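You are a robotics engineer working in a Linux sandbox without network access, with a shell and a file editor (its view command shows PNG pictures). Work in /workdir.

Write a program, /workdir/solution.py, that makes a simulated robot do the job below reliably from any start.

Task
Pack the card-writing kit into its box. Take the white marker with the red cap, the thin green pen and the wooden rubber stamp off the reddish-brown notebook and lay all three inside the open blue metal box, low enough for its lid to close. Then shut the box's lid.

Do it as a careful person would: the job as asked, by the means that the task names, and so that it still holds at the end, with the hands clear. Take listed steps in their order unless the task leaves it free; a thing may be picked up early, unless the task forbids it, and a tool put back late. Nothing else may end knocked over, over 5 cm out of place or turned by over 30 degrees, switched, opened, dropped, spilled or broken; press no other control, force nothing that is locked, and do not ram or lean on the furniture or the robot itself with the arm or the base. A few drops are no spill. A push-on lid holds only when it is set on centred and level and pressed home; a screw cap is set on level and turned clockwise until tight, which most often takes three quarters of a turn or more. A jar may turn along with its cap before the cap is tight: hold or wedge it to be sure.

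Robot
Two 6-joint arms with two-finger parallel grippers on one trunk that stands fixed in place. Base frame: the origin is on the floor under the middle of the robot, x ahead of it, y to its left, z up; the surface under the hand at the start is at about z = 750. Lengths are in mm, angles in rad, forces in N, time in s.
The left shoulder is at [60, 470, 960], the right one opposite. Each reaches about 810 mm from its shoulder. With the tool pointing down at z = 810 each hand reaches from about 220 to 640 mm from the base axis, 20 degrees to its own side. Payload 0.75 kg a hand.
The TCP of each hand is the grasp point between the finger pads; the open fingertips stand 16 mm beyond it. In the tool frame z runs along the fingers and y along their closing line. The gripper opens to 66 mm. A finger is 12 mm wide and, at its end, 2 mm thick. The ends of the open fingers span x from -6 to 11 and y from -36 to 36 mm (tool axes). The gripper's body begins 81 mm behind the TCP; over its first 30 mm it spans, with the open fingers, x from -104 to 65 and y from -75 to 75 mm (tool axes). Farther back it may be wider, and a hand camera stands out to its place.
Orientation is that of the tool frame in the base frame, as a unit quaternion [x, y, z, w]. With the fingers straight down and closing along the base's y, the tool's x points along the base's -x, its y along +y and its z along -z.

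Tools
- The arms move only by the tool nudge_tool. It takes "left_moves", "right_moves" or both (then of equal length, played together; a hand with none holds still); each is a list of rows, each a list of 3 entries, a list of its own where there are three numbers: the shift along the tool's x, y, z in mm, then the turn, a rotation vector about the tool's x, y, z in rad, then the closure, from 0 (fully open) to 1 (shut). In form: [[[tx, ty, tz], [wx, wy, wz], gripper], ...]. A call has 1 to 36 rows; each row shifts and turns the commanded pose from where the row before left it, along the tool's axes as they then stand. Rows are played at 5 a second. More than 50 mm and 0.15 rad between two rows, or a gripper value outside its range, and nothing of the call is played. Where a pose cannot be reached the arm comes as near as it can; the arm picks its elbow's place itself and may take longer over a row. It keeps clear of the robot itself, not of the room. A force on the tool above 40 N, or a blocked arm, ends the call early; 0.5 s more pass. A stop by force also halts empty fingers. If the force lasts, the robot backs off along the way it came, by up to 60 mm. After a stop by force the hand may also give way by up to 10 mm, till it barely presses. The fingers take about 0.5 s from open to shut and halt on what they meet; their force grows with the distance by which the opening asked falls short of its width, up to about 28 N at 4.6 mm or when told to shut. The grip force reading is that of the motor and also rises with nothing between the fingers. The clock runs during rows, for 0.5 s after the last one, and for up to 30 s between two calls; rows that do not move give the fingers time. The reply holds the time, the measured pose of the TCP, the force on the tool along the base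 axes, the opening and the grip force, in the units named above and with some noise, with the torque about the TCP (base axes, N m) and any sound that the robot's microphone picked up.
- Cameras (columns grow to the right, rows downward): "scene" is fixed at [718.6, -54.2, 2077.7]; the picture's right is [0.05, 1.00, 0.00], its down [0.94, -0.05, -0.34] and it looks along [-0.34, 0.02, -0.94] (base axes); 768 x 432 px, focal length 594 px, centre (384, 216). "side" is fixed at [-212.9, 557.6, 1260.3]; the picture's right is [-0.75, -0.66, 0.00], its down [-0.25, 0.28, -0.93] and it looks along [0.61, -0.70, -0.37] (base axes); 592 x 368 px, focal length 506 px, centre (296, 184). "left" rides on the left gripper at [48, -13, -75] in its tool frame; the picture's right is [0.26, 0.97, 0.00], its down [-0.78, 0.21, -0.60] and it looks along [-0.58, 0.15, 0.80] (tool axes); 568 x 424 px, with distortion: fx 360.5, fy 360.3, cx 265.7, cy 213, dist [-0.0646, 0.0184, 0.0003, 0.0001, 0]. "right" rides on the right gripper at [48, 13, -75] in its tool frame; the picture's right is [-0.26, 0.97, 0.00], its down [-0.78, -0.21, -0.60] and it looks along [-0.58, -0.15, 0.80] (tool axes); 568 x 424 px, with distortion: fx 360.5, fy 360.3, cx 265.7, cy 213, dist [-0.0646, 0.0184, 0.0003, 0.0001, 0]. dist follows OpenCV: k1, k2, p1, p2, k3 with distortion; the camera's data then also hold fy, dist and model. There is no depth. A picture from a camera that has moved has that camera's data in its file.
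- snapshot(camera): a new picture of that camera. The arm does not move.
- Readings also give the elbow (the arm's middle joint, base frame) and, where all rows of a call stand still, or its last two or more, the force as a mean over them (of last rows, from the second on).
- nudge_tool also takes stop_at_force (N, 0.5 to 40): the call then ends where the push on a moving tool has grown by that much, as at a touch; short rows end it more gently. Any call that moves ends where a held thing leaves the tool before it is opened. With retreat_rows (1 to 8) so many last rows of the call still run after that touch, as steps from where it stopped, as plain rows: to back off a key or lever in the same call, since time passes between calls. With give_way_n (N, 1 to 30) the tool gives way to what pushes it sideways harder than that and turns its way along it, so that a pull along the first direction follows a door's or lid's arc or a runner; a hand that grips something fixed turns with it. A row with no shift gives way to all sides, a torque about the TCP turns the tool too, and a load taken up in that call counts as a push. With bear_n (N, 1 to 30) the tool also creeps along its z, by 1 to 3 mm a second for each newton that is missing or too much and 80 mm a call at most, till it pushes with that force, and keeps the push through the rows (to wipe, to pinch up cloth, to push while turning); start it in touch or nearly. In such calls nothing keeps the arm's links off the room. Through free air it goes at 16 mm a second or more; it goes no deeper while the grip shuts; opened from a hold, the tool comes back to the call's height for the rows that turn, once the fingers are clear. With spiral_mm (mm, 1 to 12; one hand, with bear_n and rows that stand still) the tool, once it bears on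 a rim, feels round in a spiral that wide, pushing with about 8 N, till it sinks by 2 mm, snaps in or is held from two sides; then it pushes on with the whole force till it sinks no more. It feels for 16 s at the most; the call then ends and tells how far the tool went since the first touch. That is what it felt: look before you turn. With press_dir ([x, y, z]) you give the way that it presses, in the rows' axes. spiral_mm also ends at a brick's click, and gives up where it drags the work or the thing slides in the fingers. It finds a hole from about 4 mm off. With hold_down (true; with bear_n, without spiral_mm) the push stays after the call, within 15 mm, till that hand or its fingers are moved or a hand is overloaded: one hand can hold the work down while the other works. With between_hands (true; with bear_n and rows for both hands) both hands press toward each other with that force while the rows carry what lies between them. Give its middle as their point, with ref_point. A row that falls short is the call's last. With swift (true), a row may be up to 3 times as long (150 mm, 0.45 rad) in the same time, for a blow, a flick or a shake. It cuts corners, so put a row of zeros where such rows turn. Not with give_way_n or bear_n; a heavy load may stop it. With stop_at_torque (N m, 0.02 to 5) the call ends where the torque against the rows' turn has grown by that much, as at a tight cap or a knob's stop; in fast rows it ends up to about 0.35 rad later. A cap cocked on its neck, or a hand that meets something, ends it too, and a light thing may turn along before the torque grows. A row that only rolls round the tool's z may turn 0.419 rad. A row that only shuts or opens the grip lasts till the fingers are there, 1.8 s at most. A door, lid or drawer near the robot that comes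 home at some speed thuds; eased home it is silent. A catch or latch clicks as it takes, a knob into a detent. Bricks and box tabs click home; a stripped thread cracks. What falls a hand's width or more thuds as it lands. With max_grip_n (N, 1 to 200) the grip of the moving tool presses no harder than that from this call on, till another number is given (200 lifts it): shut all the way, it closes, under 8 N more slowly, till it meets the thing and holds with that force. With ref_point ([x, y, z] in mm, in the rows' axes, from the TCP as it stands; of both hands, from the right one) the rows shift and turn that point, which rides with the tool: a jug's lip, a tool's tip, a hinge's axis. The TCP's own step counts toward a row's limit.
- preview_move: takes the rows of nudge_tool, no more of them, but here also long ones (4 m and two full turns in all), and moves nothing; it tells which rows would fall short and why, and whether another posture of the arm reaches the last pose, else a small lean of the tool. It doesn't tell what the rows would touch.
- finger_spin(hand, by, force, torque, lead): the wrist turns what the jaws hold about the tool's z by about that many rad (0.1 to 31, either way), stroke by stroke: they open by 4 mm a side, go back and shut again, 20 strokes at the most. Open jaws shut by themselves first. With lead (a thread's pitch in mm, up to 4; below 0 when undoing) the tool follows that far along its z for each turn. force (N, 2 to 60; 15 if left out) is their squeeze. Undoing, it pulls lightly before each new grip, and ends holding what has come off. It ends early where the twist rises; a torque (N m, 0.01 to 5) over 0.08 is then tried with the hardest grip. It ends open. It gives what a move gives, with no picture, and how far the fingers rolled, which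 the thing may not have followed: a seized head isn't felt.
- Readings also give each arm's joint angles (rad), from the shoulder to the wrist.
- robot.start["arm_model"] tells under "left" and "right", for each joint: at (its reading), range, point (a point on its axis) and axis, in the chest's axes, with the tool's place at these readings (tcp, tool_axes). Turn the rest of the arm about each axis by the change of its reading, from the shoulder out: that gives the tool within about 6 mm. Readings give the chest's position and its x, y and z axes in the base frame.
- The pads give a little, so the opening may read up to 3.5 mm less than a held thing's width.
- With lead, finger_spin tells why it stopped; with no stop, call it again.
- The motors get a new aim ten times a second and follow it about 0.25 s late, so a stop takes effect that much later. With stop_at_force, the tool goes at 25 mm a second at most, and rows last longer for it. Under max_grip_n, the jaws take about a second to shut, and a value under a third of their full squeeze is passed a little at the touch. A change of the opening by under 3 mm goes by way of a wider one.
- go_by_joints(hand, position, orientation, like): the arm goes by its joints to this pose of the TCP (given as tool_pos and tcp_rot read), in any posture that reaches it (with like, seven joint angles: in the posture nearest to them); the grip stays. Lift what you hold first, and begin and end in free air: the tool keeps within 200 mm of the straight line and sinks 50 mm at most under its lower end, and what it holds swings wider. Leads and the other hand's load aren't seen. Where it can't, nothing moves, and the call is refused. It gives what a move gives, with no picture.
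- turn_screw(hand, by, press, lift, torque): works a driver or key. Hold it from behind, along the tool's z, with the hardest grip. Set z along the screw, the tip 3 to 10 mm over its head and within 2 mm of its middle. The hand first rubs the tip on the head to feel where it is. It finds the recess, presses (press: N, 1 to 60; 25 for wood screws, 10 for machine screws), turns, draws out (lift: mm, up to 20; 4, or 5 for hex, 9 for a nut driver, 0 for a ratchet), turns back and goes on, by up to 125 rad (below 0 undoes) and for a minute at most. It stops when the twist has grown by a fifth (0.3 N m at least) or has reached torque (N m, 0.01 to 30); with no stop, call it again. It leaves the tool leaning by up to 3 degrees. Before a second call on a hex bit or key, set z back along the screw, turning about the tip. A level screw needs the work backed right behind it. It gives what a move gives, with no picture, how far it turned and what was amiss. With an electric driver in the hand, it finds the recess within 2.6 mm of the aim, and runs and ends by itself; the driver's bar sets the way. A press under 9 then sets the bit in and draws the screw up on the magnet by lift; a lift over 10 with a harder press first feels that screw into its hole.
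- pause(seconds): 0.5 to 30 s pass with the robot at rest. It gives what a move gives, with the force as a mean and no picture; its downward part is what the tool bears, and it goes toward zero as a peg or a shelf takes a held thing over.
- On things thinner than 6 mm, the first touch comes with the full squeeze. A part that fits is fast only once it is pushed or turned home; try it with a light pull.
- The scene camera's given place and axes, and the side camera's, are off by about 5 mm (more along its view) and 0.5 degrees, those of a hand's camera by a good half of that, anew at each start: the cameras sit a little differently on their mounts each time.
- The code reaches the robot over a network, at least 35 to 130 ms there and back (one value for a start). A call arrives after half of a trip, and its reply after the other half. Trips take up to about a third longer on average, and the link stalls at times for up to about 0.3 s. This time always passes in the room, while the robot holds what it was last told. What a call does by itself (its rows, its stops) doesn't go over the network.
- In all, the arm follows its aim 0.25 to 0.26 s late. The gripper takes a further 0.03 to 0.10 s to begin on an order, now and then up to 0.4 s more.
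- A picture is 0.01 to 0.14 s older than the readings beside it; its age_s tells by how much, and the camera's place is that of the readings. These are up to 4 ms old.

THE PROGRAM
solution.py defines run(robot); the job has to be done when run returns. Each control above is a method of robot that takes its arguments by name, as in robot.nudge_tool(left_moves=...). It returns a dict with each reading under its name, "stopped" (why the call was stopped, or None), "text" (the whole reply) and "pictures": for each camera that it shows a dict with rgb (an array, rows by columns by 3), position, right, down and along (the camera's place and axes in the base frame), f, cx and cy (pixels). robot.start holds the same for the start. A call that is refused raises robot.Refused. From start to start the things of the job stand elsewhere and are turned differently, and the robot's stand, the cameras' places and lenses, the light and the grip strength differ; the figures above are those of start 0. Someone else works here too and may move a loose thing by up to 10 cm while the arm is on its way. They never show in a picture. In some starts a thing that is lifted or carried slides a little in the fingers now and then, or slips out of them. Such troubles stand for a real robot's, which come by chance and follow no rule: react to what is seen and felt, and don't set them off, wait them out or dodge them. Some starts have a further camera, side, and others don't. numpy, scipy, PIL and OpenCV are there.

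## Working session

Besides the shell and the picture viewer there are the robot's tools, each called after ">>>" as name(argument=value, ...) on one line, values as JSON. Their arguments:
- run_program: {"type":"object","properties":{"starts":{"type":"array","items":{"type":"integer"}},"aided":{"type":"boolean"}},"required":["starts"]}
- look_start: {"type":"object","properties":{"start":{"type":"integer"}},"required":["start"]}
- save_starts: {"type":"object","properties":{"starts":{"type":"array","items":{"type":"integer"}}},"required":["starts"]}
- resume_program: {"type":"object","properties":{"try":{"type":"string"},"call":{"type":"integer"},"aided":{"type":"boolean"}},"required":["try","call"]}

Start 0 reads:
time: 0.0
left_tool_pos: [275.2, 91.9, 1076.1]
left_tcp_rot: [0.001, 1.0, 0.005, -0.003]
left_force: [-0.2, 0.6, 0.0]
left_torque: [0.01, 0.0, 0.01]
left_grip_width: 66.1
left_gripper_force: 0.0
left_joint angles: [1.052, 0.281, 0.0, 1.141, 0.002, 1.731, 1.051]
left_elbow: [134.2, 348.2, 1231.7]
right_tool_pos: [265.4, -117.6, 1076.2]
right_tcp_rot: [-0.001, 1.0, -0.005, -0.003]
right_force: [-0.4, 0.0, 0.2]
right_torque: [-0.02, 0.04, -0.03]
right_grip_width: 66.1
right_gripper_force: 0.1
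right_joint angles: [1.044, 0.178, 0.0, 1.288, 0.0, 1.686, 1.042]
right_elbow: [116.4, -373.1, 1245.3]
chest position: [0.0, -0.1, 960.1]
chest axes: [[1.0, -0.0002, 0.0], [0.0002, 1.0, 0.0], [0.0, 0.0, 1.0]]
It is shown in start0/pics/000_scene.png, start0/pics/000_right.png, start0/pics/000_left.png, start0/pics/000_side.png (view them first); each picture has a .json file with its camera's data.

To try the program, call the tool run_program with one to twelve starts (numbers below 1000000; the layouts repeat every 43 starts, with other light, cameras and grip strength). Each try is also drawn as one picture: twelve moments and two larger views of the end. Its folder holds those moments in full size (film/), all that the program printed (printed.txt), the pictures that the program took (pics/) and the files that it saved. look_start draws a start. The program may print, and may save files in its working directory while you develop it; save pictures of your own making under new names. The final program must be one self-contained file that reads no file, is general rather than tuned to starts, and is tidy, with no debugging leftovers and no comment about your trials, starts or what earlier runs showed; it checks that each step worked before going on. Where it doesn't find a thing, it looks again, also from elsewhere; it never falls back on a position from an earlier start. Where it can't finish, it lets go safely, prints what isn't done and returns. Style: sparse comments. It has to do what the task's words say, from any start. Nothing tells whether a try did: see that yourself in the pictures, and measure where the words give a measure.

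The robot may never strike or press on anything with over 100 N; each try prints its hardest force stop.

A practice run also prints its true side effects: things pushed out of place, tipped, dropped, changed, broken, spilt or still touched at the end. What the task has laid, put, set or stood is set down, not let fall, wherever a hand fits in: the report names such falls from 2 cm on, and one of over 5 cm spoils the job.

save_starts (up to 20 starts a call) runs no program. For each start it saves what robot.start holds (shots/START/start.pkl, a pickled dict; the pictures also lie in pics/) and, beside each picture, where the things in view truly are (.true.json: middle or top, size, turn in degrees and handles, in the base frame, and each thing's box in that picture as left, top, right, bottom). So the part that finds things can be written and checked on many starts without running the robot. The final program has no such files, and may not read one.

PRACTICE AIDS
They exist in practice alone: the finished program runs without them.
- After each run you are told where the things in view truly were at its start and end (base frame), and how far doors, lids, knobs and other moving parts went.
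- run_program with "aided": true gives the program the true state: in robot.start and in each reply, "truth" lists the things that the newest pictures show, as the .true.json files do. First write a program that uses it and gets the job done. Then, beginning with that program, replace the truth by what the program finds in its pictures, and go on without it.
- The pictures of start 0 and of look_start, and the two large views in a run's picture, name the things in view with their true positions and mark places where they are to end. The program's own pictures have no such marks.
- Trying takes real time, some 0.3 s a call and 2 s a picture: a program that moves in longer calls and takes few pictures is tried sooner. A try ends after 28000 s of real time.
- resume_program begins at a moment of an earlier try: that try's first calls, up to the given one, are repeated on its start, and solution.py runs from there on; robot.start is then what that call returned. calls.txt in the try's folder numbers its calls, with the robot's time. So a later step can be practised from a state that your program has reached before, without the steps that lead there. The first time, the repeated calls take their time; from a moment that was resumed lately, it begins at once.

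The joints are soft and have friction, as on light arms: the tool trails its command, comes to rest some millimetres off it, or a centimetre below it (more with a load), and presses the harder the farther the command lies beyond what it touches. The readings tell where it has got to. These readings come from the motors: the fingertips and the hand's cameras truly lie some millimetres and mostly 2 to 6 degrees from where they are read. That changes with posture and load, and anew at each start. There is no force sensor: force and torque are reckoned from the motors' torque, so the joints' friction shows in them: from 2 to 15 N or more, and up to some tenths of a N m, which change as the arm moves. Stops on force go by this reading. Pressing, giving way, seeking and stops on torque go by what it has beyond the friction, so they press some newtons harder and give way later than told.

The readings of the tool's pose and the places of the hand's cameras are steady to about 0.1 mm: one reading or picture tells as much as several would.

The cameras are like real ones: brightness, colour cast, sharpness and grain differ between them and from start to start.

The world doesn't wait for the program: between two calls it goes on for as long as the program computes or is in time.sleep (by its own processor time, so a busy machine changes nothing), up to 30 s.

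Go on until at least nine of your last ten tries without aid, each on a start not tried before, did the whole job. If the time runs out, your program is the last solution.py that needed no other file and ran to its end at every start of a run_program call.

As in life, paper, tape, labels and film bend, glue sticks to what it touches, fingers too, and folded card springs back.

```bash
cd /workdir; ls -laR . | head -50; nproc; free -g; python3 -c "import cv2, scipy, numpy; print(cv2.__version__, scipy.__version__, numpy.__version__)"; pip list 2>/dev/null | head -50
```

```text
.:
total 16
drwxr-xr-x  4 agent agent 4096 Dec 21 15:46 .
drwxr-xr-x 22 root  root  4096 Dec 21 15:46 ..
drwxr-xr-x  2 agent agent 4096 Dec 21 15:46 pics
drwxr-xr-x  3 agent agent 4096 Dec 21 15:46 start0

./pics:
total 8
drwxr-xr-x 2 agent agent 4096 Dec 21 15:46 .
drwxr-xr-x 4 agent agent 4096 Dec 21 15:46 ..

./start0:
total 12
drwxr-xr-x 3 agent agent 4096 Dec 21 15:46 .
drwxr-xr-x 4 agent agent 4096 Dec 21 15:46 ..
drwxr-xr-x 2 agent agent 4096 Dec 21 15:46 pics

./start0/pics:
total 1484
drwxr-xr-x 2 agent agent   4096 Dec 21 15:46 .
drwxr-xr-x 3 agent agent   4096 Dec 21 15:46 ..
-rw-r--r-- 1 agent agent    271 Jan  1  1970 000_left.json
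-rw-r--r-- 1 agent agent 344023 Jan  1  1970 000_left.png
-rw-r--r-- 1 agent agent    275 Jan  1  1970 000_right.json
-rw-r--r-- 1 agent agent 321982 Jan  1  1970 000_right.png
-rw-r--r-- 1 agent agent    195 Jan  1  1970 000_scene.json
-rw-r--r-- 1 agent agent 492670 Jan  1  1970 000_scene.png
-rw-r--r-- 1 agent agent    197 Jan  1  1970 000_side.json
-rw-r--r-- 1 agent agent 328385 Jan  1  1970 000_side.png
2
               total        used        free      shared  buff/cache   available
Mem:               3           0           3           0           0           3
Swap:              0           0           0
4.12.0 1.16.1 2.3.5
```

View /workdir/start0/pics/000_scene.png

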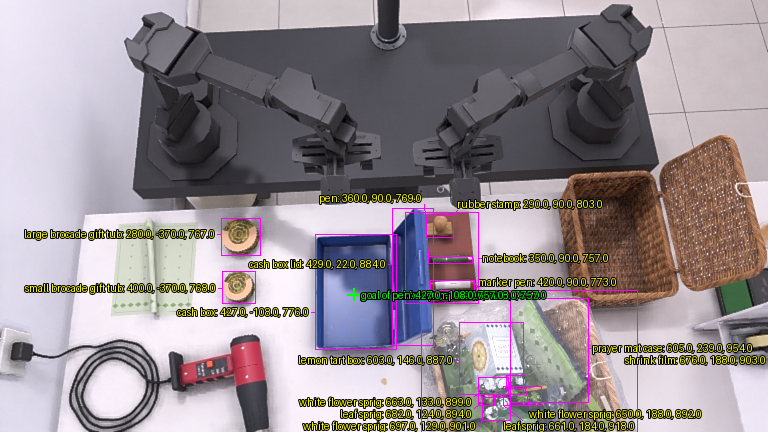

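View /workdir/start0/pics/000_right.png

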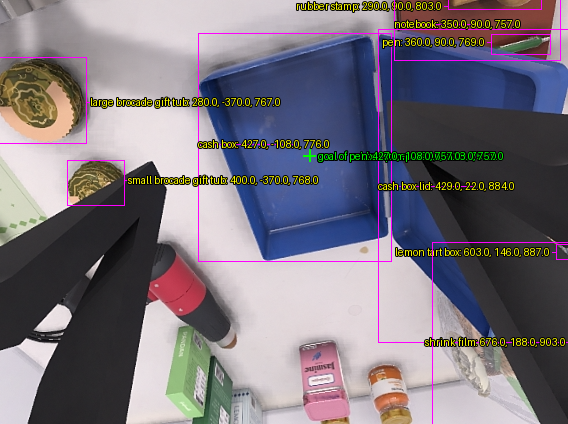

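View /workdir/start0/pics/000_left.png

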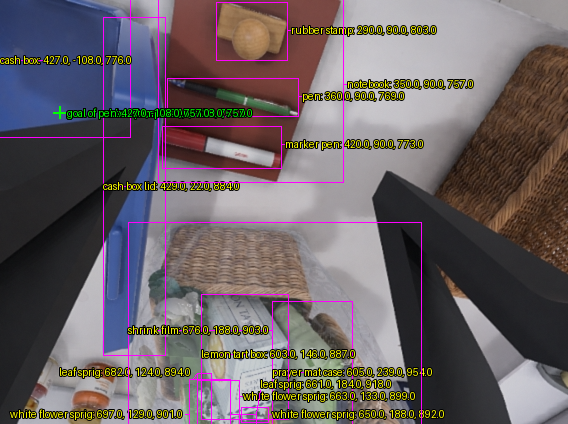

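View /workdir/start0/pics/000_side.png

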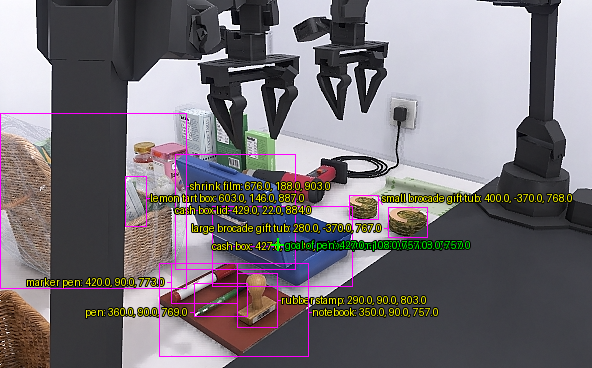

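>>> save_starts(starts=[0,1,2,3,4,5,6,7,8,9,10,11,12,13,14,15,16,17,18,19])

```text
shots/0: start.pkl, pics/000_scene.true.json, pics/000_right.true.json, pics/000_left.true.json, pics/000_side.true.json
shots/1: start.pkl, pics/000_scene.true.json, pics/000_right.true.json, pics/000_left.true.json, pics/000_side.true.json
shots/2: start.pkl, pics/000_scene.true.json, pics/000_right.true.json, pics/000_left.true.json, pics/000_side.true.json
shots/3: start.pkl, pics/000_scene.true.json, pics/000_right.true.json, pics/000_left.true.json, pics/000_side.true.json
shots/4: start.pkl, pics/000_scene.true.json, pics/000_right.true.json, pics/000_left.true.json, pics/000_side.true.json
shots/5: start.pkl, pics/000_scene.true.json, pics/000_right.true.json, pics/000_left.true.json, pics/000_side.true.json
shots/6: start.pkl, pics/000_scene.true.json, pics/000_right.true.json, pics/000_left.true.json, pics/000_side.true.json
shots/7: start.pkl, pics/000_scene.true.json, pics/000_right.true.json, pics/000_left.true.json, pics/000_side.true.json
shots/8: start.pkl, pics/000_scene.true.json, pics/000_right.true.json, pics/000_left.true.json, pics/000_side.true.json
shots/9: start.pkl, pics/000_scene.true.json, pics/000_right.true.json, pics/000_left.true.json, pics/000_side.true.json
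shots/10: start.pkl, pics/000_scene.true.json, pics/000_right.true.json, pics/000_left.true.json, pics/000_side.true.json
shots/11: start.pkl, pics/000_scene.true.json, pics/000_right.true.json, pics/000_left.true.json, pics/000_side.true.json
shots/12: start.pkl, pics/000_scene.true.json, pics/000_right.true.json, pics/000_left.true.json, pics/000_side.true.json
shots/13: start.pkl, pics/000_scene.true.json, pics/000_right.true.json, pics/000_left.true.json, pics/000_side.true.json
shots/14: start.pkl, pics/000_scene.true.json, pics/000_right.true.json, pics/000_left.true.json, pics/000_side.true.json
shots/15: start.pkl, pics/000_scene.true.json, pics/000_right.true.json, pics/000_left.true.json, pics/000_side.true.json
shots/16: start.pkl, pics/000_scene.true.json, pics/000_right.true.json, pics/000_left.true.json, pics/000_side.true.json
shots/17: start.pkl, pics/000_scene.true.json, pics/000_right.true.json, pics/000_left.true.json, pics/000_side.true.json
shots/18: start.pkl, pics/000_scene.true.json, pics/000_right.true.json, pics/000_left.true.json, pics/000_side.true.json
shots/19: start.pkl, pics/000_scene.true.json, pics/000_right.true.json, pics/000_left.true.json, pics/000_side.true.json
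```

```bash
cd /workdir; cat start0/pics/*.json; ls -R shots | head -40
```

```text
{"position": [227.4, 78.2, 1151.6], "right": [-0.2532, 0.9674, 0.0098], "down": [0.78, 0.1982, 0.5936], "along": [0.5722, 0.1579, -0.8048], "f": 360.5, "cx": 265.7, "cy": 213.0, "fy": 360.3, "dist": [-0.0646, 0.0184, 0.0003, 0.0001, 0], "model": "radial", "age_s": 0.023}{"position": [217.6, -104.5, 1150.6], "right": [0.256, 0.9667, -0.0114], "down": [0.7783, -0.199, 0.5955], "along": [0.5733, -0.1613, -0.8033], "f": 360.5, "cx": 265.7, "cy": 213.0, "fy": 360.3, "dist": [-0.0646, 0.0184, 0.0003, 0.0001, 0], "model": "radial", "age_s": 0.034}{"position": [718.6, -54.2, 2077.7], "right": [0.0509, 0.9987, 0.0], "down": [0.9399, -0.0479, -0.3381], "along": [-0.3376, 0.0172, -0.9411], "f": 593.5, "cx": 384.0, "cy": 216.0, "age_s": 0.096}{"position": [-212.9, 557.6, 1260.3], "right": [-0.7494, -0.6621, 0.0], "down": [-0.246, 0.2785, -0.9284], "along": [0.6147, -0.6958, -0.3716], "f": 505.5, "cx": 296.0, "cy": 184.0, "age_s": 0.095}shots:
0
1
10
11
12
13
14
15
16
17
18
19
2
3
4
5
6
7
8
9

shots/0:
pics
start.pkl

shots/0/pics:
000_left.json
000_left.png
000_left.true.json
000_right.json
000_right.png
000_right.true.json
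000_scene.json
000_scene.png
000_scene.true.json
000_side.json
000_side.png
000_side.true.json
```

>>> save_starts(starts=[20,21,22,23,24,25,26,27,28,29,30,31,32,33,34,35,36,37,38,39])

```text
shots/20: start.pkl, pics/000_scene.true.json, pics/000_right.true.json, pics/000_left.true.json, pics/000_side.true.json
shots/21: start.pkl, pics/000_scene.true.json, pics/000_right.true.json, pics/000_left.true.json, pics/000_side.true.json
shots/22: start.pkl, pics/000_scene.true.json, pics/000_right.true.json, pics/000_left.true.json, pics/000_side.true.json
shots/23: start.pkl, pics/000_scene.true.json, pics/000_right.true.json, pics/000_left.true.json, pics/000_side.true.json
shots/24: start.pkl, pics/000_scene.true.json, pics/000_right.true.json, pics/000_left.true.json, pics/000_side.true.json
shots/25: start.pkl, pics/000_scene.true.json, pics/000_right.true.json, pics/000_left.true.json, pics/000_side.true.json
shots/26: start.pkl, pics/000_scene.true.json, pics/000_right.true.json, pics/000_left.true.json, pics/000_side.true.json
shots/27: start.pkl, pics/000_scene.true.json, pics/000_right.true.json, pics/000_left.true.json, pics/000_side.true.json
shots/28: start.pkl, pics/000_scene.true.json, pics/000_right.true.json, pics/000_left.true.json, pics/000_side.true.json
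shots/29: start.pkl, pics/000_scene.true.json, pics/000_right.true.json, pics/000_left.true.json, pics/000_side.true.json
shots/30: start.pkl, pics/000_scene.true.json, pics/000_right.true.json, pics/000_left.true.json, pics/000_side.true.json
shots/31: start.pkl, pics/000_scene.true.json, pics/000_right.true.json, pics/000_left.true.json, pics/000_side.true.json
shots/32: start.pkl, pics/000_scene.true.json, pics/000_right.true.json, pics/000_left.true.json, pics/000_side.true.json
shots/33: start.pkl, pics/000_scene.true.json, pics/000_right.true.json, pics/000_left.true.json, pics/000_side.true.json
shots/34: start.pkl, pics/000_scene.true.json, pics/000_right.true.json, pics/000_left.true.json, pics/000_side.true.json
shots/35: start.pkl, pics/000_scene.true.json, pics/000_right.true.json, pics/000_left.true.json, pics/000_side.true.json
shots/36: start.pkl, pics/000_scene.true.json, pics/000_right.true.json, pics/000_left.true.json, pics/000_side.true.json
shots/37: start.pkl, pics/000_scene.true.json, pics/000_right.true.json, pics/000_left.true.json, pics/000_side.true.json
shots/38: start.pkl, pics/000_scene.true.json, pics/000_right.true.json, pics/000_left.true.json, pics/000_side.true.json
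shots/39: start.pkl, pics/000_scene.true.json, pics/000_right.true.json, pics/000_left.true.json, pics/000_side.true.json
```

```bash
cd /workdir; cat shots/0/pics/000_scene.true.json; python3 -c "
import pickle
s=pickle.load(open('shots/0/start.pkl','rb'))
for k,v in s.items():
    if k=='pictures':
        for c,p in v.items(): print(c,{a:(b if a!='rgb' else b.shape) for a,b in p.items()})
    else: print(k,repr(v))
"
```

```text
{"time_s": 0.0, "things": [{"name": "marker pen", "centre": [420.0, 90.0, 773.0], "size": [135.0, 20.0, 18.0], "yaw": -90.0, "tilt": 0, "foot_top_z": [764.0, 783.0], "box": [430, 280, 474, 290]}, {"name": "cash box", "centre": [427.0, -108.0, 776.0], "size": [250.0, 168.0, 53.0], "yaw": -1.0, "tilt": 0, "foot_top_z": [750.0, 803.0], "box": [315, 234, 396, 349]}, {"name": "rubber stamp", "centre": [290.0, 90.0, 803.0], "size": [62.0, 32.0, 78.0], "yaw": -90.0, "tilt": 0, "foot_top_z": [764.0, 842.0], "handles": [[290.0, 90.0, 825.0]], "box": [426, 215, 453, 237]}, {"name": "pen", "centre": [360.0, 90.0, 769.0], "size": [142.0, 12.0, 10.0], "yaw": -90.0, "tilt": 0, "foot_top_z": [764.0, 775.0], "box": [428, 256, 472, 263]}, {"name": "cash box lid", "centre": [429.0, 22.0, 884.0], "handles": [[429.0, 28.0, 970.0]], "moves": "turns", "axis": [-1.0, 0.01, 0.0], "pivot": [428.0, -22.0, 804.0], "now": 105.0, "shut_open": [0.0, 105.0], "box": [392, 208, 433, 345]}, {"name": "notebook", "centre": [350.0, 90.0, 757.0], "size": [150.0, 210.0, 14.0], "yaw": -90.0, "tilt": 0, "foot_top_z": [750.0, 764.0], "box": [405, 212, 478, 303]}, {"name": "prayer mat case", "centre": [605.0, 239.0, 954.0], "size": [182.0, 31.0, 116.0], "yaw": 21.0, "tilt": 28, "foot_top_z": [871.0, 1036.0], "box": [510, 298, 588, 402]}, {"name": "lemon tart box", "centre": [603.0, 146.0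, 887.0], "size": [100.0, 57.0, 152.0], "yaw": 5.0, "tilt": 25, "foot_top_z": [797.0, 977.0], "box": [459, 322, 523, 394]}, {"name": "white flower sprig", "centre": [663.0, 133.0, 899.0], "size": [46.0, 32.0, 182.0], "yaw": -82.0, "tilt": 17, "foot_top_z": [804.0, 994.0], "box": [478, 377, 508, 394]}, {"name": "large brocade gift tub", "centre": [280.0, -370.0, 767.0], "size": [84.0, 84.0, 35.0], "yaw": -90.0, "tilt": 0, "foot_top_z": [750.0, 785.0], "box": [221, 218, 260, 255]}, {"name": "white flower sprig", "centre": [650.0, 188.0, 892.0], "size": [30.0, 18.0, 159.0], "yaw": -81.0, "tilt": 3, "foot_top_z": [812.0, 971.0], "box": [506, 375, 525, 388]}, {"name": "leaf sprig", "centre": [661.0, 184.0, 918.0], "size": [49.0, 36.0, 212.0], "yaw": -81.0, "tilt": 10, "foot_top_z": [809.0, 1026.0], "box": [503, 386, 541, 405]}, {"name": "small brocade gift tub", "centre": [400.0, -370.0, 768.0], "size": [68.0, 68.0, 36.0], "yaw": -90.0, "tilt": 0, "foot_top_z": [750.0, 786.0], "box": [222, 271, 255, 303]}, {"name": "leaf sprig", "centre": [682.0, 124.0, 894.0], "size": [19.0, 18.0, 167.0], "yaw": -81.0, "tilt": 9, "foot_top_z": [810.0, 978.0], "box": [478, 394, 494, 405]}, {"name": "white flower sprig", "centre": [697.0, 129.0, 901.0], "size": [47.0, 33.0, 180.0], "yaw": -81.0, "tilt": 12, "foot_top_z": [808.0, 994.0], "box": [482, 397, 510, 420]}, {"name": "shrink film", "centre": [676.0, 188.0, 903.0], "corners": [[848.0, 98.0, 883.0], [801.0, 341.0, 1021.0], [516.0, 303.0, 1038.0], [546.0, 29.0, 859.0]], "top_z": 1078.0, "box": [421, 290, 637, 432]}]}stopped None
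text 'time: 0.0\nleft_tool_pos: [275.2, 91.9, 1076.1]\nleft_tcp_rot: [0.001, 1.0, 0.005, -0.003]\nleft_force: [-0.2, 0.6, 0.0]\nleft_torque: [0.01, 0.0, 0.01]\nleft_grip_width: 66.1\nleft_gripper_force: 0.0\nleft_joint angles: [1.052, 0.281, 0.0, 1.141, 0.002, 1.731, 1.051]\nleft_elbow: [134.2, 348.2, 1231.7]\nright_tool_pos: [265.4, -117.6, 1076.2]\nright_tcp_rot: [-0.001, 1.0, -0.005, -0.003]\nright_force: [-0.4, 0.0, 0.2]\nright_torque: [-0.02, 0.04, -0.03]\nright_grip_width: 66.1\nright_gripper_force: 0.1\nright_joint angles: [1.044, 0.178, 0.0, 1.288, 0.0, 1.686, 1.042]\nright_elbow: [116.4, -373.1, 1245.3]\nchest position: [0.0, -0.1, 960.1]\nchest axes: [[1.0, -0.0002, 0.0], [0.0002, 1.0, 0.0], [0.0, 0.0, 1.0]]'
time 0.0
left_tool_pos [275.2, 91.9, 1076.1]
left_tcp_rot [0.001, 1.0, 0.005, -0.003]
left_force [-0.2, 0.6, 0.0]
left_torque [0.01, 0.0, 0.01]
left_grip_width 66.1
left_gripper_force 0.0
left_joint angles [1.052, 0.281, 0.0, 1.141, 0.002, 1.731, 1.051]
left_elbow [134.2, 348.2, 1231.7]
right_tool_pos [265.4, -117.6, 1076.2]
right_tcp_rot [-0.001, 1.0, -0.005, -0.003]
right_force [-0.4, 0.0, 0.2]
right_torque [-0.02, 0.04, -0.03]
right_grip_width 66.1
right_gripper_force 0.1
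right_joint angles [1.044, 0.178, 0.0, 1.288, 0.0, 1.686, 1.042]
right_elbow [116.4, -373.1, 1245.3]
chest position [0.0, -0.1, 960.1]
chest axes [[1.0, -0.0002, 0.0], [0.0002, 1.0, 0.0], [0.0, 0.0, 1.0]]
scene {'position': array([ 718.6,  -54.2, 2077.7]), 'right': array([0.0509, 0.9987, 0.    ]), 'down': array([ 0.9399, -0.0479, -0.3381]), 'along': array([-0.3376,  0.0172, -0.9411]), 'f': 593.5, 'cx': 384.0, 'cy': 216.0, 'age_s': 0.096, 'rgb': (432, 768, 3)}
right {'position': array([ 217.6, -104.5, 1150.6]), 'right': array([ 0.256 ,  0.9667, -0.0114]), 'down': array([ 0.7783, -0.199 ,  0.5955]), 'along': array([ 0.5733, -0.1613, -0.8033]), 'f': 360.5, 'cx': 265.7, 'cy': 213.0, 'fy': 360.3, 'dist': array([-0.0646,  0.0184,  0.0003,  0.0001,  0.    ]), 'model': 'radial', 'age_s': 0.034, 'rgb': (424, 568, 3)}
left {'position': array([ 227.4,   78.2, 1151.6]), 'right': array([-0.2532,  0.9674,  0.0098]), 'down': array([0.78  , 0.1982, 0.5936]), 'along': array([ 0.5722,  0.1579, -0.8048]), 'f': 360.5, 'cx': 265.7, 'cy': 213.0, 'fy': 360.3, 'dist': array([-0.0646,  0.0184,  0.0003,  0.0001,  0.    ]), 'model': 'radial', 'age_s': 0.023, 'rgb': (424, 568, 3)}
side {'position': array([-212.9,  557.6, 1260.3]), 'right': array([-0.7494, -0.6621,  0.    ]), 'down': array([-0.246 ,  0.2785, -0.9284]), 'along': array([ 0.6147, -0.6958, -0.3716]), 'f': 505.5, 'cx': 296.0, 'cy': 184.0, 'age_s': 0.095, 'rgb': (368, 592, 3)}
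arm_model {'left': {'at': [1.05278, 0.28187, 0.0, 1.14127, 0.0014, 1.73067, 1.05069], 'range': [[-3.05433, 3.05433], [-1.81514, 1.22173], [0.0, 0.0], [0.03491, 3.10669], [-3.05433, 3.05433], [-1.8326, 2.19911], [-3.05433, 3.05433]], 'point': [[60.0, 470.0, -48.1], [60.0, 470.0, 0.0], [60.0, 470.0, 0.0], [129.6, 347.8, 271.6], [227.6, 176.0, 301.1], [276.6, 90.0, 315.8], [275.8, 91.0, 211.0]], 'axis': [[0.0, 0.0, -1.0], [0.8688, 0.4952, 0.0], [0.0, 0.0, 0.0], [0.8688, 0.4952, 0.0], [-0.4898, 0.8593, -0.1472], [0.8689, 0.495, -0.0013], [0.0071, -0.0098, 0.9999]], 'slides': [False, False, False, False, False, False, False], 'tcp': [275.2, 92.0, 116.0], 'tool_axes': [[-1.0, 0.0015, 0.0063], [0.0016, 1.0, 0.0098], [-0.0063, 0.0098, -0.9999]]}, 'right': {'at': [1.04336, 0.1782, 0.0, 1.28805, -0.00017, 1.68651, 1.04144], 'range': [[-3.05433, 3.05433], [-1.81514, 1.22173], [0.0, 0.0], [0.03491, 3.10669], [-3.05433, 3.05433], [-1.8326, 2.19911], [-3.05433, 3.05433]], 'point': [[60.0, -470.0, -48.1], [60.0, -470.0, 0.0], [60.0, -470.0, 0.0], [116.3, -373.4, 284.7], [216.4, -201.6, 305.6], [266.4, -115.6, 316.1], [265.9, -116.6, 211.3]], 'axis': [[0.0, 0.0, 1.0], [-0.8641, 0.5034, 0.0], [0.0, 0.0, 0.0], [-0.8641, 0.5034, 0.0], [0.5006, 0.8593, 0.1045], [-0.8641, 0.5034, -0.0001], [-0.0055, -0.0096, -0.9999]], 'slides': [False, False, False, False, False, False, False], 'tcp': [265.4, -117.5, 116.3], 'tool_axes': [[-1.0, -0.0011, 0.0047], [-0.0011, 1.0, -0.0095], [-0.0047, -0.0096, -0.9999]]}}
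```

>>> save_starts(starts=[40,41,42,43,44,45,46,47,48,49,50,51,52,53,54,55,56,57,58,59])

```text
shots/40: start.pkl, pics/000_scene.true.json, pics/000_right.true.json, pics/000_left.true.json, pics/000_side.true.json
shots/41: start.pkl, pics/000_scene.true.json, pics/000_right.true.json, pics/000_left.true.json, pics/000_side.true.json
shots/42: start.pkl, pics/000_scene.true.json, pics/000_right.true.json, pics/000_left.true.json, pics/000_side.true.json
shots/43: start.pkl, pics/000_scene.true.json, pics/000_right.true.json, pics/000_left.true.json, pics/000_side.true.json
shots/44: start.pkl, pics/000_scene.true.json, pics/000_right.true.json, pics/000_left.true.json, pics/000_side.true.json
shots/45: start.pkl, pics/000_scene.true.json, pics/000_right.true.json, pics/000_left.true.json, pics/000_side.true.json
shots/46: start.pkl, pics/000_scene.true.json, pics/000_right.true.json, pics/000_left.true.json, pics/000_side.true.json
shots/47: start.pkl, pics/000_scene.true.json, pics/000_right.true.json, pics/000_left.true.json, pics/000_side.true.json
shots/48: start.pkl, pics/000_scene.true.json, pics/000_right.true.json, pics/000_left.true.json, pics/000_side.true.json
shots/49: start.pkl, pics/000_scene.true.json, pics/000_right.true.json, pics/000_left.true.json, pics/000_side.true.json
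shots/50: start.pkl, pics/000_scene.true.json, pics/000_right.true.json, pics/000_left.true.json, pics/000_side.true.json
shots/51: start.pkl, pics/000_scene.true.json, pics/000_right.true.json, pics/000_left.true.json, pics/000_side.true.json
shots/52: start.pkl, pics/000_scene.true.json, pics/000_right.true.json, pics/000_left.true.json, pics/000_side.true.json
shots/53: start.pkl, pics/000_scene.true.json, pics/000_right.true.json, pics/000_left.true.json, pics/000_side.true.json
shots/54: start.pkl, pics/000_scene.true.json, pics/000_right.true.json, pics/000_left.true.json, pics/000_side.true.json
shots/55: start.pkl, pics/000_scene.true.json, pics/000_right.true.json, pics/000_left.true.json, pics/000_side.true.json
shots/56: start.pkl, pics/000_scene.true.json, pics/000_right.true.json, pics/000_left.true.json, pics/000_side.true.json
shots/57: start.pkl, pics/000_scene.true.json, pics/000_right.true.json, pics/000_left.true.json, pics/000_side.true.json
shots/58: start.pkl, pics/000_scene.true.json, pics/000_right.true.json, pics/000_left.true.json, pics/000_side.true.json
shots/59: start.pkl, pics/000_scene.true.json, pics/000_right.true.json, pics/000_left.true.json, pics/000_side.true.json
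```

```bash
cd /workdir; cat > tab.py <<'E'
import json,glob,pickle,sys
import numpy as np
for i in range(60):
    try: s=pickle.load(open(f'shots/{i}/start.pkl','rb'))
    except: continue
    T={}
    for c in ['scene','left','right','side']:
        try:
            for t in json.load(open(f'shots/{i}/pics/000_{c}.true.json'))['things']: T.setdefault(t['name'],t)
        except FileNotFoundError: pass
    def f(n):
        t=T.get(n)
        if not t: return 'NONE'
        return '(%d,%d,%d y%d)'%(*t['centre'],t['yaw'])
    l=T['cash box lid']
    print(i,'box',f('cash box'),'nb',f('notebook'),'st',f('rubber stamp'),'pen',f('pen'),'mk',f('marker pen'),'lid',l['pivot'],l['now'], list(s['pictures'])[3:])
E
python3 tab.py
```

```text
0 box (427,-108,776 y-1) nb (350,90,757 y-90) st (290,90,803 y-90) pen (360,90,769 y-90) mk (420,90,773 y-90) lid [428.0, -22.0, 804.0] 105.0 ['side']
1 box (450,-61,776 y-179) nb (350,190,757 y-90) st (290,190,803 y-90) pen (360,190,769 y-90) mk (420,190,773 y-90) lid [451.0, -147.0, 804.0] 105.0 ['side']
2 box (326,-68,776 y-70) nb (350,190,757 y-90) st (290,190,803 y-90) pen (360,190,769 y-90) mk (420,190,773 y-90) lid [407.0, -39.0, 804.0] 105.0 ['side']
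3 box (447,-40,776 y-92) nb (400,190,757 y-90) st (340,190,803 y-90) pen (410,190,769 y-90) mk (470,190,773 y-90) lid [533.0, -44.0, 804.0] 105.0 ['side']
4 box (441,-83,776 y92) nb (400,140,757 y-90) st (340,140,803 y-90) pen (410,140,769 y-90) mk (470,140,773 y-90) lid [355.0, -87.0, 804.0] 105.0 ['side']
5 box (352,-111,776 y-99) nb (350,140,757 y-90) st (290,140,803 y-90) pen (360,140,769 y-90) mk (420,140,773 y-90) lid [437.0, -125.0, 804.0] 105.0 ['side']
6 box (439,-54,776 y4) nb (350,140,757 y-90) st (290,140,803 y-90) pen (360,140,769 y-90) mk (420,140,773 y-90) lid [433.0, 32.0, 804.0] 105.0 ['side']
7 box (435,-87,776 y-23) nb (400,140,757 y-90) st (340,140,803 y-90) pen (410,140,769 y-90) mk (470,140,773 y-90) lid [468.0, -8.0, 804.0] 105.0 ['side']
8 box (357,-157,776 y96) nb (400,90,757 y-90) st (340,90,803 y-90) pen (410,90,769 y-90) mk (470,90,773 y-90) lid [271.0, -166.0, 804.0] 105.0 ['side']
9 box (442,-162,776 y-171) nb (350,90,757 y-90) st (290,90,803 y-90) pen (360,90,769 y-90) mk (420,90,773 y-90) lid [456.0, -247.0, 804.0] 105.0 ['side']
10 box (314,-98,776 y-79) nb (350,140,757 y-90) st (290,140,803 y-90) pen (360,140,769 y-90) mk (420,140,773 y-90) lid [399.0, -82.0, 804.0] 105.0 ['side']
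11 box (350,-40,776 y101) nb (350,190,757 y-90) st (290,190,803 y-90) pen (360,190,769 y-90) mk (420,190,773 y-90) lid [265.0, -56.0, 804.0] 105.0 ['side']
12 box (344,-95,776 y-66) nb (350,140,757 y-90) st (290,140,803 y-90) pen (360,140,769 y-90) mk (420,140,773 y-90) lid [423.0, -60.0, 804.0] 105.0 ['side']
13 box (414,-173,776 y-177) nb (350,90,757 y-90) st (290,90,803 y-90) pen (360,90,769 y-90) mk (420,90,773 y-90) lid [419.0, -259.0, 804.0] 105.0 ['side']
14 box (341,-123,776 y-158) nb (350,140,757 y-90) st (290,140,803 y-90) pen (360,140,769 y-90) mk (420,140,773 y-90) lid [373.0, -203.0, 804.0] 105.0 ['side']
15 box (436,-73,776 y0) nb (350,140,757 y-90) st (290,140,803 y-90) pen (360,140,769 y-90) mk (420,140,773 y-90) lid [436.0, 13.0, 804.0] 105.0 ['side']
16 box (362,-95,776 y174) nb (400,140,757 y-90) st (340,140,803 y-90) pen (410,140,769 y-90) mk (470,140,773 y-90) lid [353.0, -180.0, 804.0] 105.0 ['side']
17 box (368,-78,776 y-15) nb (350,140,757 y-90) st (290,140,803 y-90) pen (360,140,769 y-90) mk (420,140,773 y-90) lid [391.0, 5.0, 804.0] 105.0 ['side']
18 box (360,-154,776 y131) nb (400,90,757 y-90) st (340,90,803 y-90) pen (410,90,769 y-90) mk (470,90,773 y-90) lid [295.0, -211.0, 804.0] 105.0 ['side']
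19 box (354,-111,776 y74) nb (350,140,757 y-90) st (290,140,803 y-90) pen (360,140,769 y-90) mk (420,140,773 y-90) lid [271.0, -88.0, 804.0] 105.0 ['side']
20 box (356,-70,776 y-178) nb (350,140,757 y-90) st (290,140,803 y-90) pen (360,140,769 y-90) mk (420,140,773 y-90) lid [360.0, -156.0, 804.0] 105.0 ['side']
21 box (493,-44,776 y165) nb (400,190,757 y-90) st (340,190,803 y-90) pen (410,190,769 y-90) mk (470,190,773 y-90) lid [470.0, -127.0, 804.0] 105.0 ['side']
22 box (392,-147,776 y108) nb (400,90,757 y-90) st (340,90,803 y-90) pen (410,90,769 y-90) mk (470,90,773 y-90) lid [310.0, -173.0, 804.0] 105.0 ['side']
23 box (400,-95,776 y-3) nb (350,140,757 y-90) st (290,140,803 y-90) pen (360,140,769 y-90) mk (420,140,773 y-90) lid [405.0, -9.0, 804.0] 105.0 ['side']
24 box (384,-123,776 y-177) nb (350,140,757 y-90) st (290,140,803 y-90) pen (360,140,769 y-90) mk (420,140,773 y-90) lid [388.0, -209.0, 804.0] 105.0 ['side']
25 box (406,-47,776 y-64) nb (400,190,757 y-90) st (340,190,803 y-90) pen (410,190,769 y-90) mk (470,190,773 y-90) lid [483.0, -9.0, 804.0] 105.0 ['side']
26 box (377,-92,776 y-160) nb (400,140,757 y-90) st (340,140,803 y-90) pen (410,140,769 y-90) mk (470,140,773 y-90) lid [406.0, -173.0, 804.0] 105.0 ['side']
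27 box (374,-35,776 y18) nb (350,190,757 y-90) st (290,190,803 y-90) pen (360,190,769 y-90) mk (420,190,773 y-90) lid [348.0, 47.0, 804.0] 105.0 ['side']
28 box (322,-163,776 y-12) nb (350,90,757 y-90) st (290,90,803 y-90) pen (360,90,769 y-90) mk (420,90,773 y-90) lid [339.0, -79.0, 804.0] 105.0 ['side']
29 box (331,-99,776 y84) nb (350,140,757 y-90) st (290,140,803 y-90) pen (360,140,769 y-90) mk (420,140,773 y-90) lid [245.0, -91.0, 804.0] 105.0 ['side']
30 box (326,-118,776 y75) nb (350,140,757 y-90) st (290,140,803 y-90) pen (360,140,769 y-90) mk (420,140,773 y-90) lid [243.0, -95.0, 804.0] 105.0 ['side']
31 box (340,-178,776 y80) nb (350,90,757 y-90) st (290,90,803 y-90) pen (360,90,769 y-90) mk (420,90,773 y-90) lid [255.0, -163.0, 804.0] 105.0 ['side']
32 box (424,-29,776 y-18) nb (350,190,757 y-90) st (290,190,803 y-90) pen (360,190,769 y-90) mk (420,190,773 y-90) lid [450.0, 53.0, 804.0] 105.0 ['side']
33 box (362,-86,776 y-166) nb (400,140,757 y-90) st (340,140,803 y-90) pen (410,140,769 y-90) mk (470,140,773 y-90) lid [382.0, -170.0, 804.0] 105.0 ['side']
34 box (357,-83,776 y-176) nb (350,140,757 y-90) st (290,140,803 y-90) pen (360,140,769 y-90) mk (420,140,773 y-90) lid [363.0, -169.0, 804.0] 105.0 ['side']
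35 box (369,-64,776 y67) nb (350,190,757 y-90) st (290,190,803 y-90) pen (360,190,769 y-90) mk (420,190,773 y-90) lid [290.0, -31.0, 804.0] 105.0 ['side']
36 box (392,-103,776 y92) nb (350,140,757 y-90) st (290,140,803 y-90) pen (360,140,769 y-90) mk (420,140,773 y-90) lid [306.0, -105.0, 804.0] 105.0 ['side']
37 box (439,-43,776 y-167) nb (350,190,757 y-90) st (290,190,803 y-90) pen (360,190,769 y-90) mk (420,190,773 y-90) lid [458.0, -127.0, 804.0] 105.0 ['side']
38 box (324,-131,776 y85) nb (350,90,757 y-90) st (290,90,803 y-90) pen (360,90,769 y-90) mk (420,90,773 y-90) lid [238.0, -124.0, 804.0] 105.0 ['side']
39 box (377,-143,776 y-171) nb (400,140,757 y-90) st (340,140,803 y-90) pen (410,140,769 y-90) mk (470,140,773 y-90) lid [391.0, -228.0, 804.0] 105.0 ['side']
40 box (368,-77,776 y-13) nb (350,140,757 y-90) st (290,140,803 y-90) pen (360,140,769 y-90) mk (420,140,773 y-90) lid [387.0, 7.0, 804.0] 105.0 ['side']
41 box (346,-95,776 y17) nb (350,140,757 y-90) st (290,140,803 y-90) pen (360,140,769 y-90) mk (420,140,773 y-90) lid [321.0, -13.0, 804.0] 105.0 ['side']
42 box (392,-63,776 y176) nb (350,190,757 y-90) st (290,190,803 y-90) pen (360,190,769 y-90) mk (420,190,773 y-90) lid [387.0, -149.0, 804.0] 105.0 ['side']
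43 box (427,-108,776 y-1) nb (350,90,757 y-90) st (290,90,803 y-90) pen (360,90,769 y-90) mk (420,90,773 y-90) lid [428.0, -22.0, 804.0] 105.0 ['side']
44 box (450,-61,776 y-179) nb (350,190,757 y-90) st (290,190,803 y-90) pen (360,190,769 y-90) mk (420,190,773 y-90) lid [451.0, -147.0, 804.0] 105.0 ['side']
45 box (326,-68,776 y-70) nb (350,190,757 y-90) st (290,190,803 y-90) pen (360,190,769 y-90) mk (420,190,773 y-90) lid [407.0, -39.0, 804.0] 105.0 ['side']
46 box (447,-40,776 y-92) nb (400,190,757 y-90) st (340,190,803 y-90) pen (410,190,769 y-90) mk (470,190,773 y-90) lid [533.0, -44.0, 804.0] 105.0 ['side']
47 box (441,-83,776 y92) nb (400,140,757 y-90) st (340,140,803 y-90) pen (410,140,769 y-90) mk (470,140,773 y-90) lid [355.0, -87.0, 804.0] 105.0 ['side']
48 box (352,-111,776 y-99) nb (350,140,757 y-90) st (290,140,803 y-90) pen (360,140,769 y-90) mk (420,140,773 y-90) lid [437.0, -125.0, 804.0] 105.0 ['side']
49 box (439,-54,776 y4) nb (350,140,757 y-90) st (290,140,803 y-90) pen (360,140,769 y-90) mk (420,140,773 y-90) lid [433.0, 32.0, 804.0] 105.0 ['side']
50 box (435,-87,776 y-23) nb (400,140,757 y-90) st (340,140,803 y-90) pen (410,140,769 y-90) mk (470,140,773 y-90) lid [468.0, -8.0, 804.0] 105.0 ['side']
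51 box (357,-157,776 y96) nb (400,90,757 y-90) st (340,90,803 y-90) pen (410,90,769 y-90) mk (470,90,773 y-90) lid [271.0, -166.0, 804.0] 105.0 ['side']
52 box (442,-162,776 y-171) nb (350,90,757 y-90) st (290,90,803 y-90) pen (360,90,769 y-90) mk (420,90,773 y-90) lid [456.0, -247.0, 804.0] 105.0 ['side']
53 box (314,-98,776 y-79) nb (350,140,757 y-90) st (290,140,803 y-90) pen (360,140,769 y-90) mk (420,140,773 y-90) lid [399.0, -82.0, 804.0] 105.0 ['side']
54 box (350,-40,776 y101) nb (350,190,757 y-90) st (290,190,803 y-90) pen (360,190,769 y-90) mk (420,190,773 y-90) lid [265.0, -56.0, 804.0] 105.0 ['side']
55 box (344,-95,776 y-66) nb (350,140,757 y-90) st (290,140,803 y-90) pen (360,140,769 y-90) mk (420,140,773 y-90) lid [423.0, -61.0, 804.0] 105.0 ['side']
56 box (414,-173,776 y-177) nb (350,90,757 y-90) st (290,90,803 y-90) pen (360,90,769 y-90) mk (420,90,773 y-90) lid [419.0, -259.0, 804.0] 105.0 ['side']
57 box (341,-123,776 y-158) nb (350,140,757 y-90) st (290,140,803 y-90) pen (360,140,769 y-90) mk (420,140,773 y-90) lid [373.0, -203.0, 804.0] 105.0 ['side']
58 box (436,-73,776 y0) nb (350,140,757 y-90) st (290,140,803 y-90) pen (360,140,769 y-90) mk (420,140,773 y-90) lid [436.0, 13.0, 804.0] 105.0 ['side']
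59 box (362,-95,776 y174) nb (400,140,757 y-90) st (340,140,803 y-90) pen (410,140,769 y-90) mk (470,140,773 y-90) lid [353.0, -180.0, 804.0] 105.0 ['side']
```

```bash
cd /workdir; mkdir -p v; cat > mont.py <<'E'
import cv2,numpy as np,sys
def mont(ims,cols):
    h=max(i.shape[0] for i in ims); w=max(i.shape[1] for i in ims)
    rows=(len(ims)+cols-1)//cols
    M=np.zeros((rows*h,cols*w,3),np.uint8)
    for k,i in enumerate(ims): M[k//cols*h:k//cols*h+i.shape[0],k%cols*w:k%cols*w+i.shape[1]]=i
    return M
if __name__=='__main__':
    for n,r in enumerate([range(0,16),range(16,32),range(32,48)]):
        ims=[]
        for i in r:
            im=cv2.imread(f'shots/{i}/pics/000_scene.png')[130:,200:620].copy()
            cv2.putText(im,str(i),(5,20),0,0.7,(0,255,255),2); ims.append(im)
        cv2.imwrite(f'v/m{n}.png',mont(ims,4))
E
python3 mont.py
```

```text
(no output)
```

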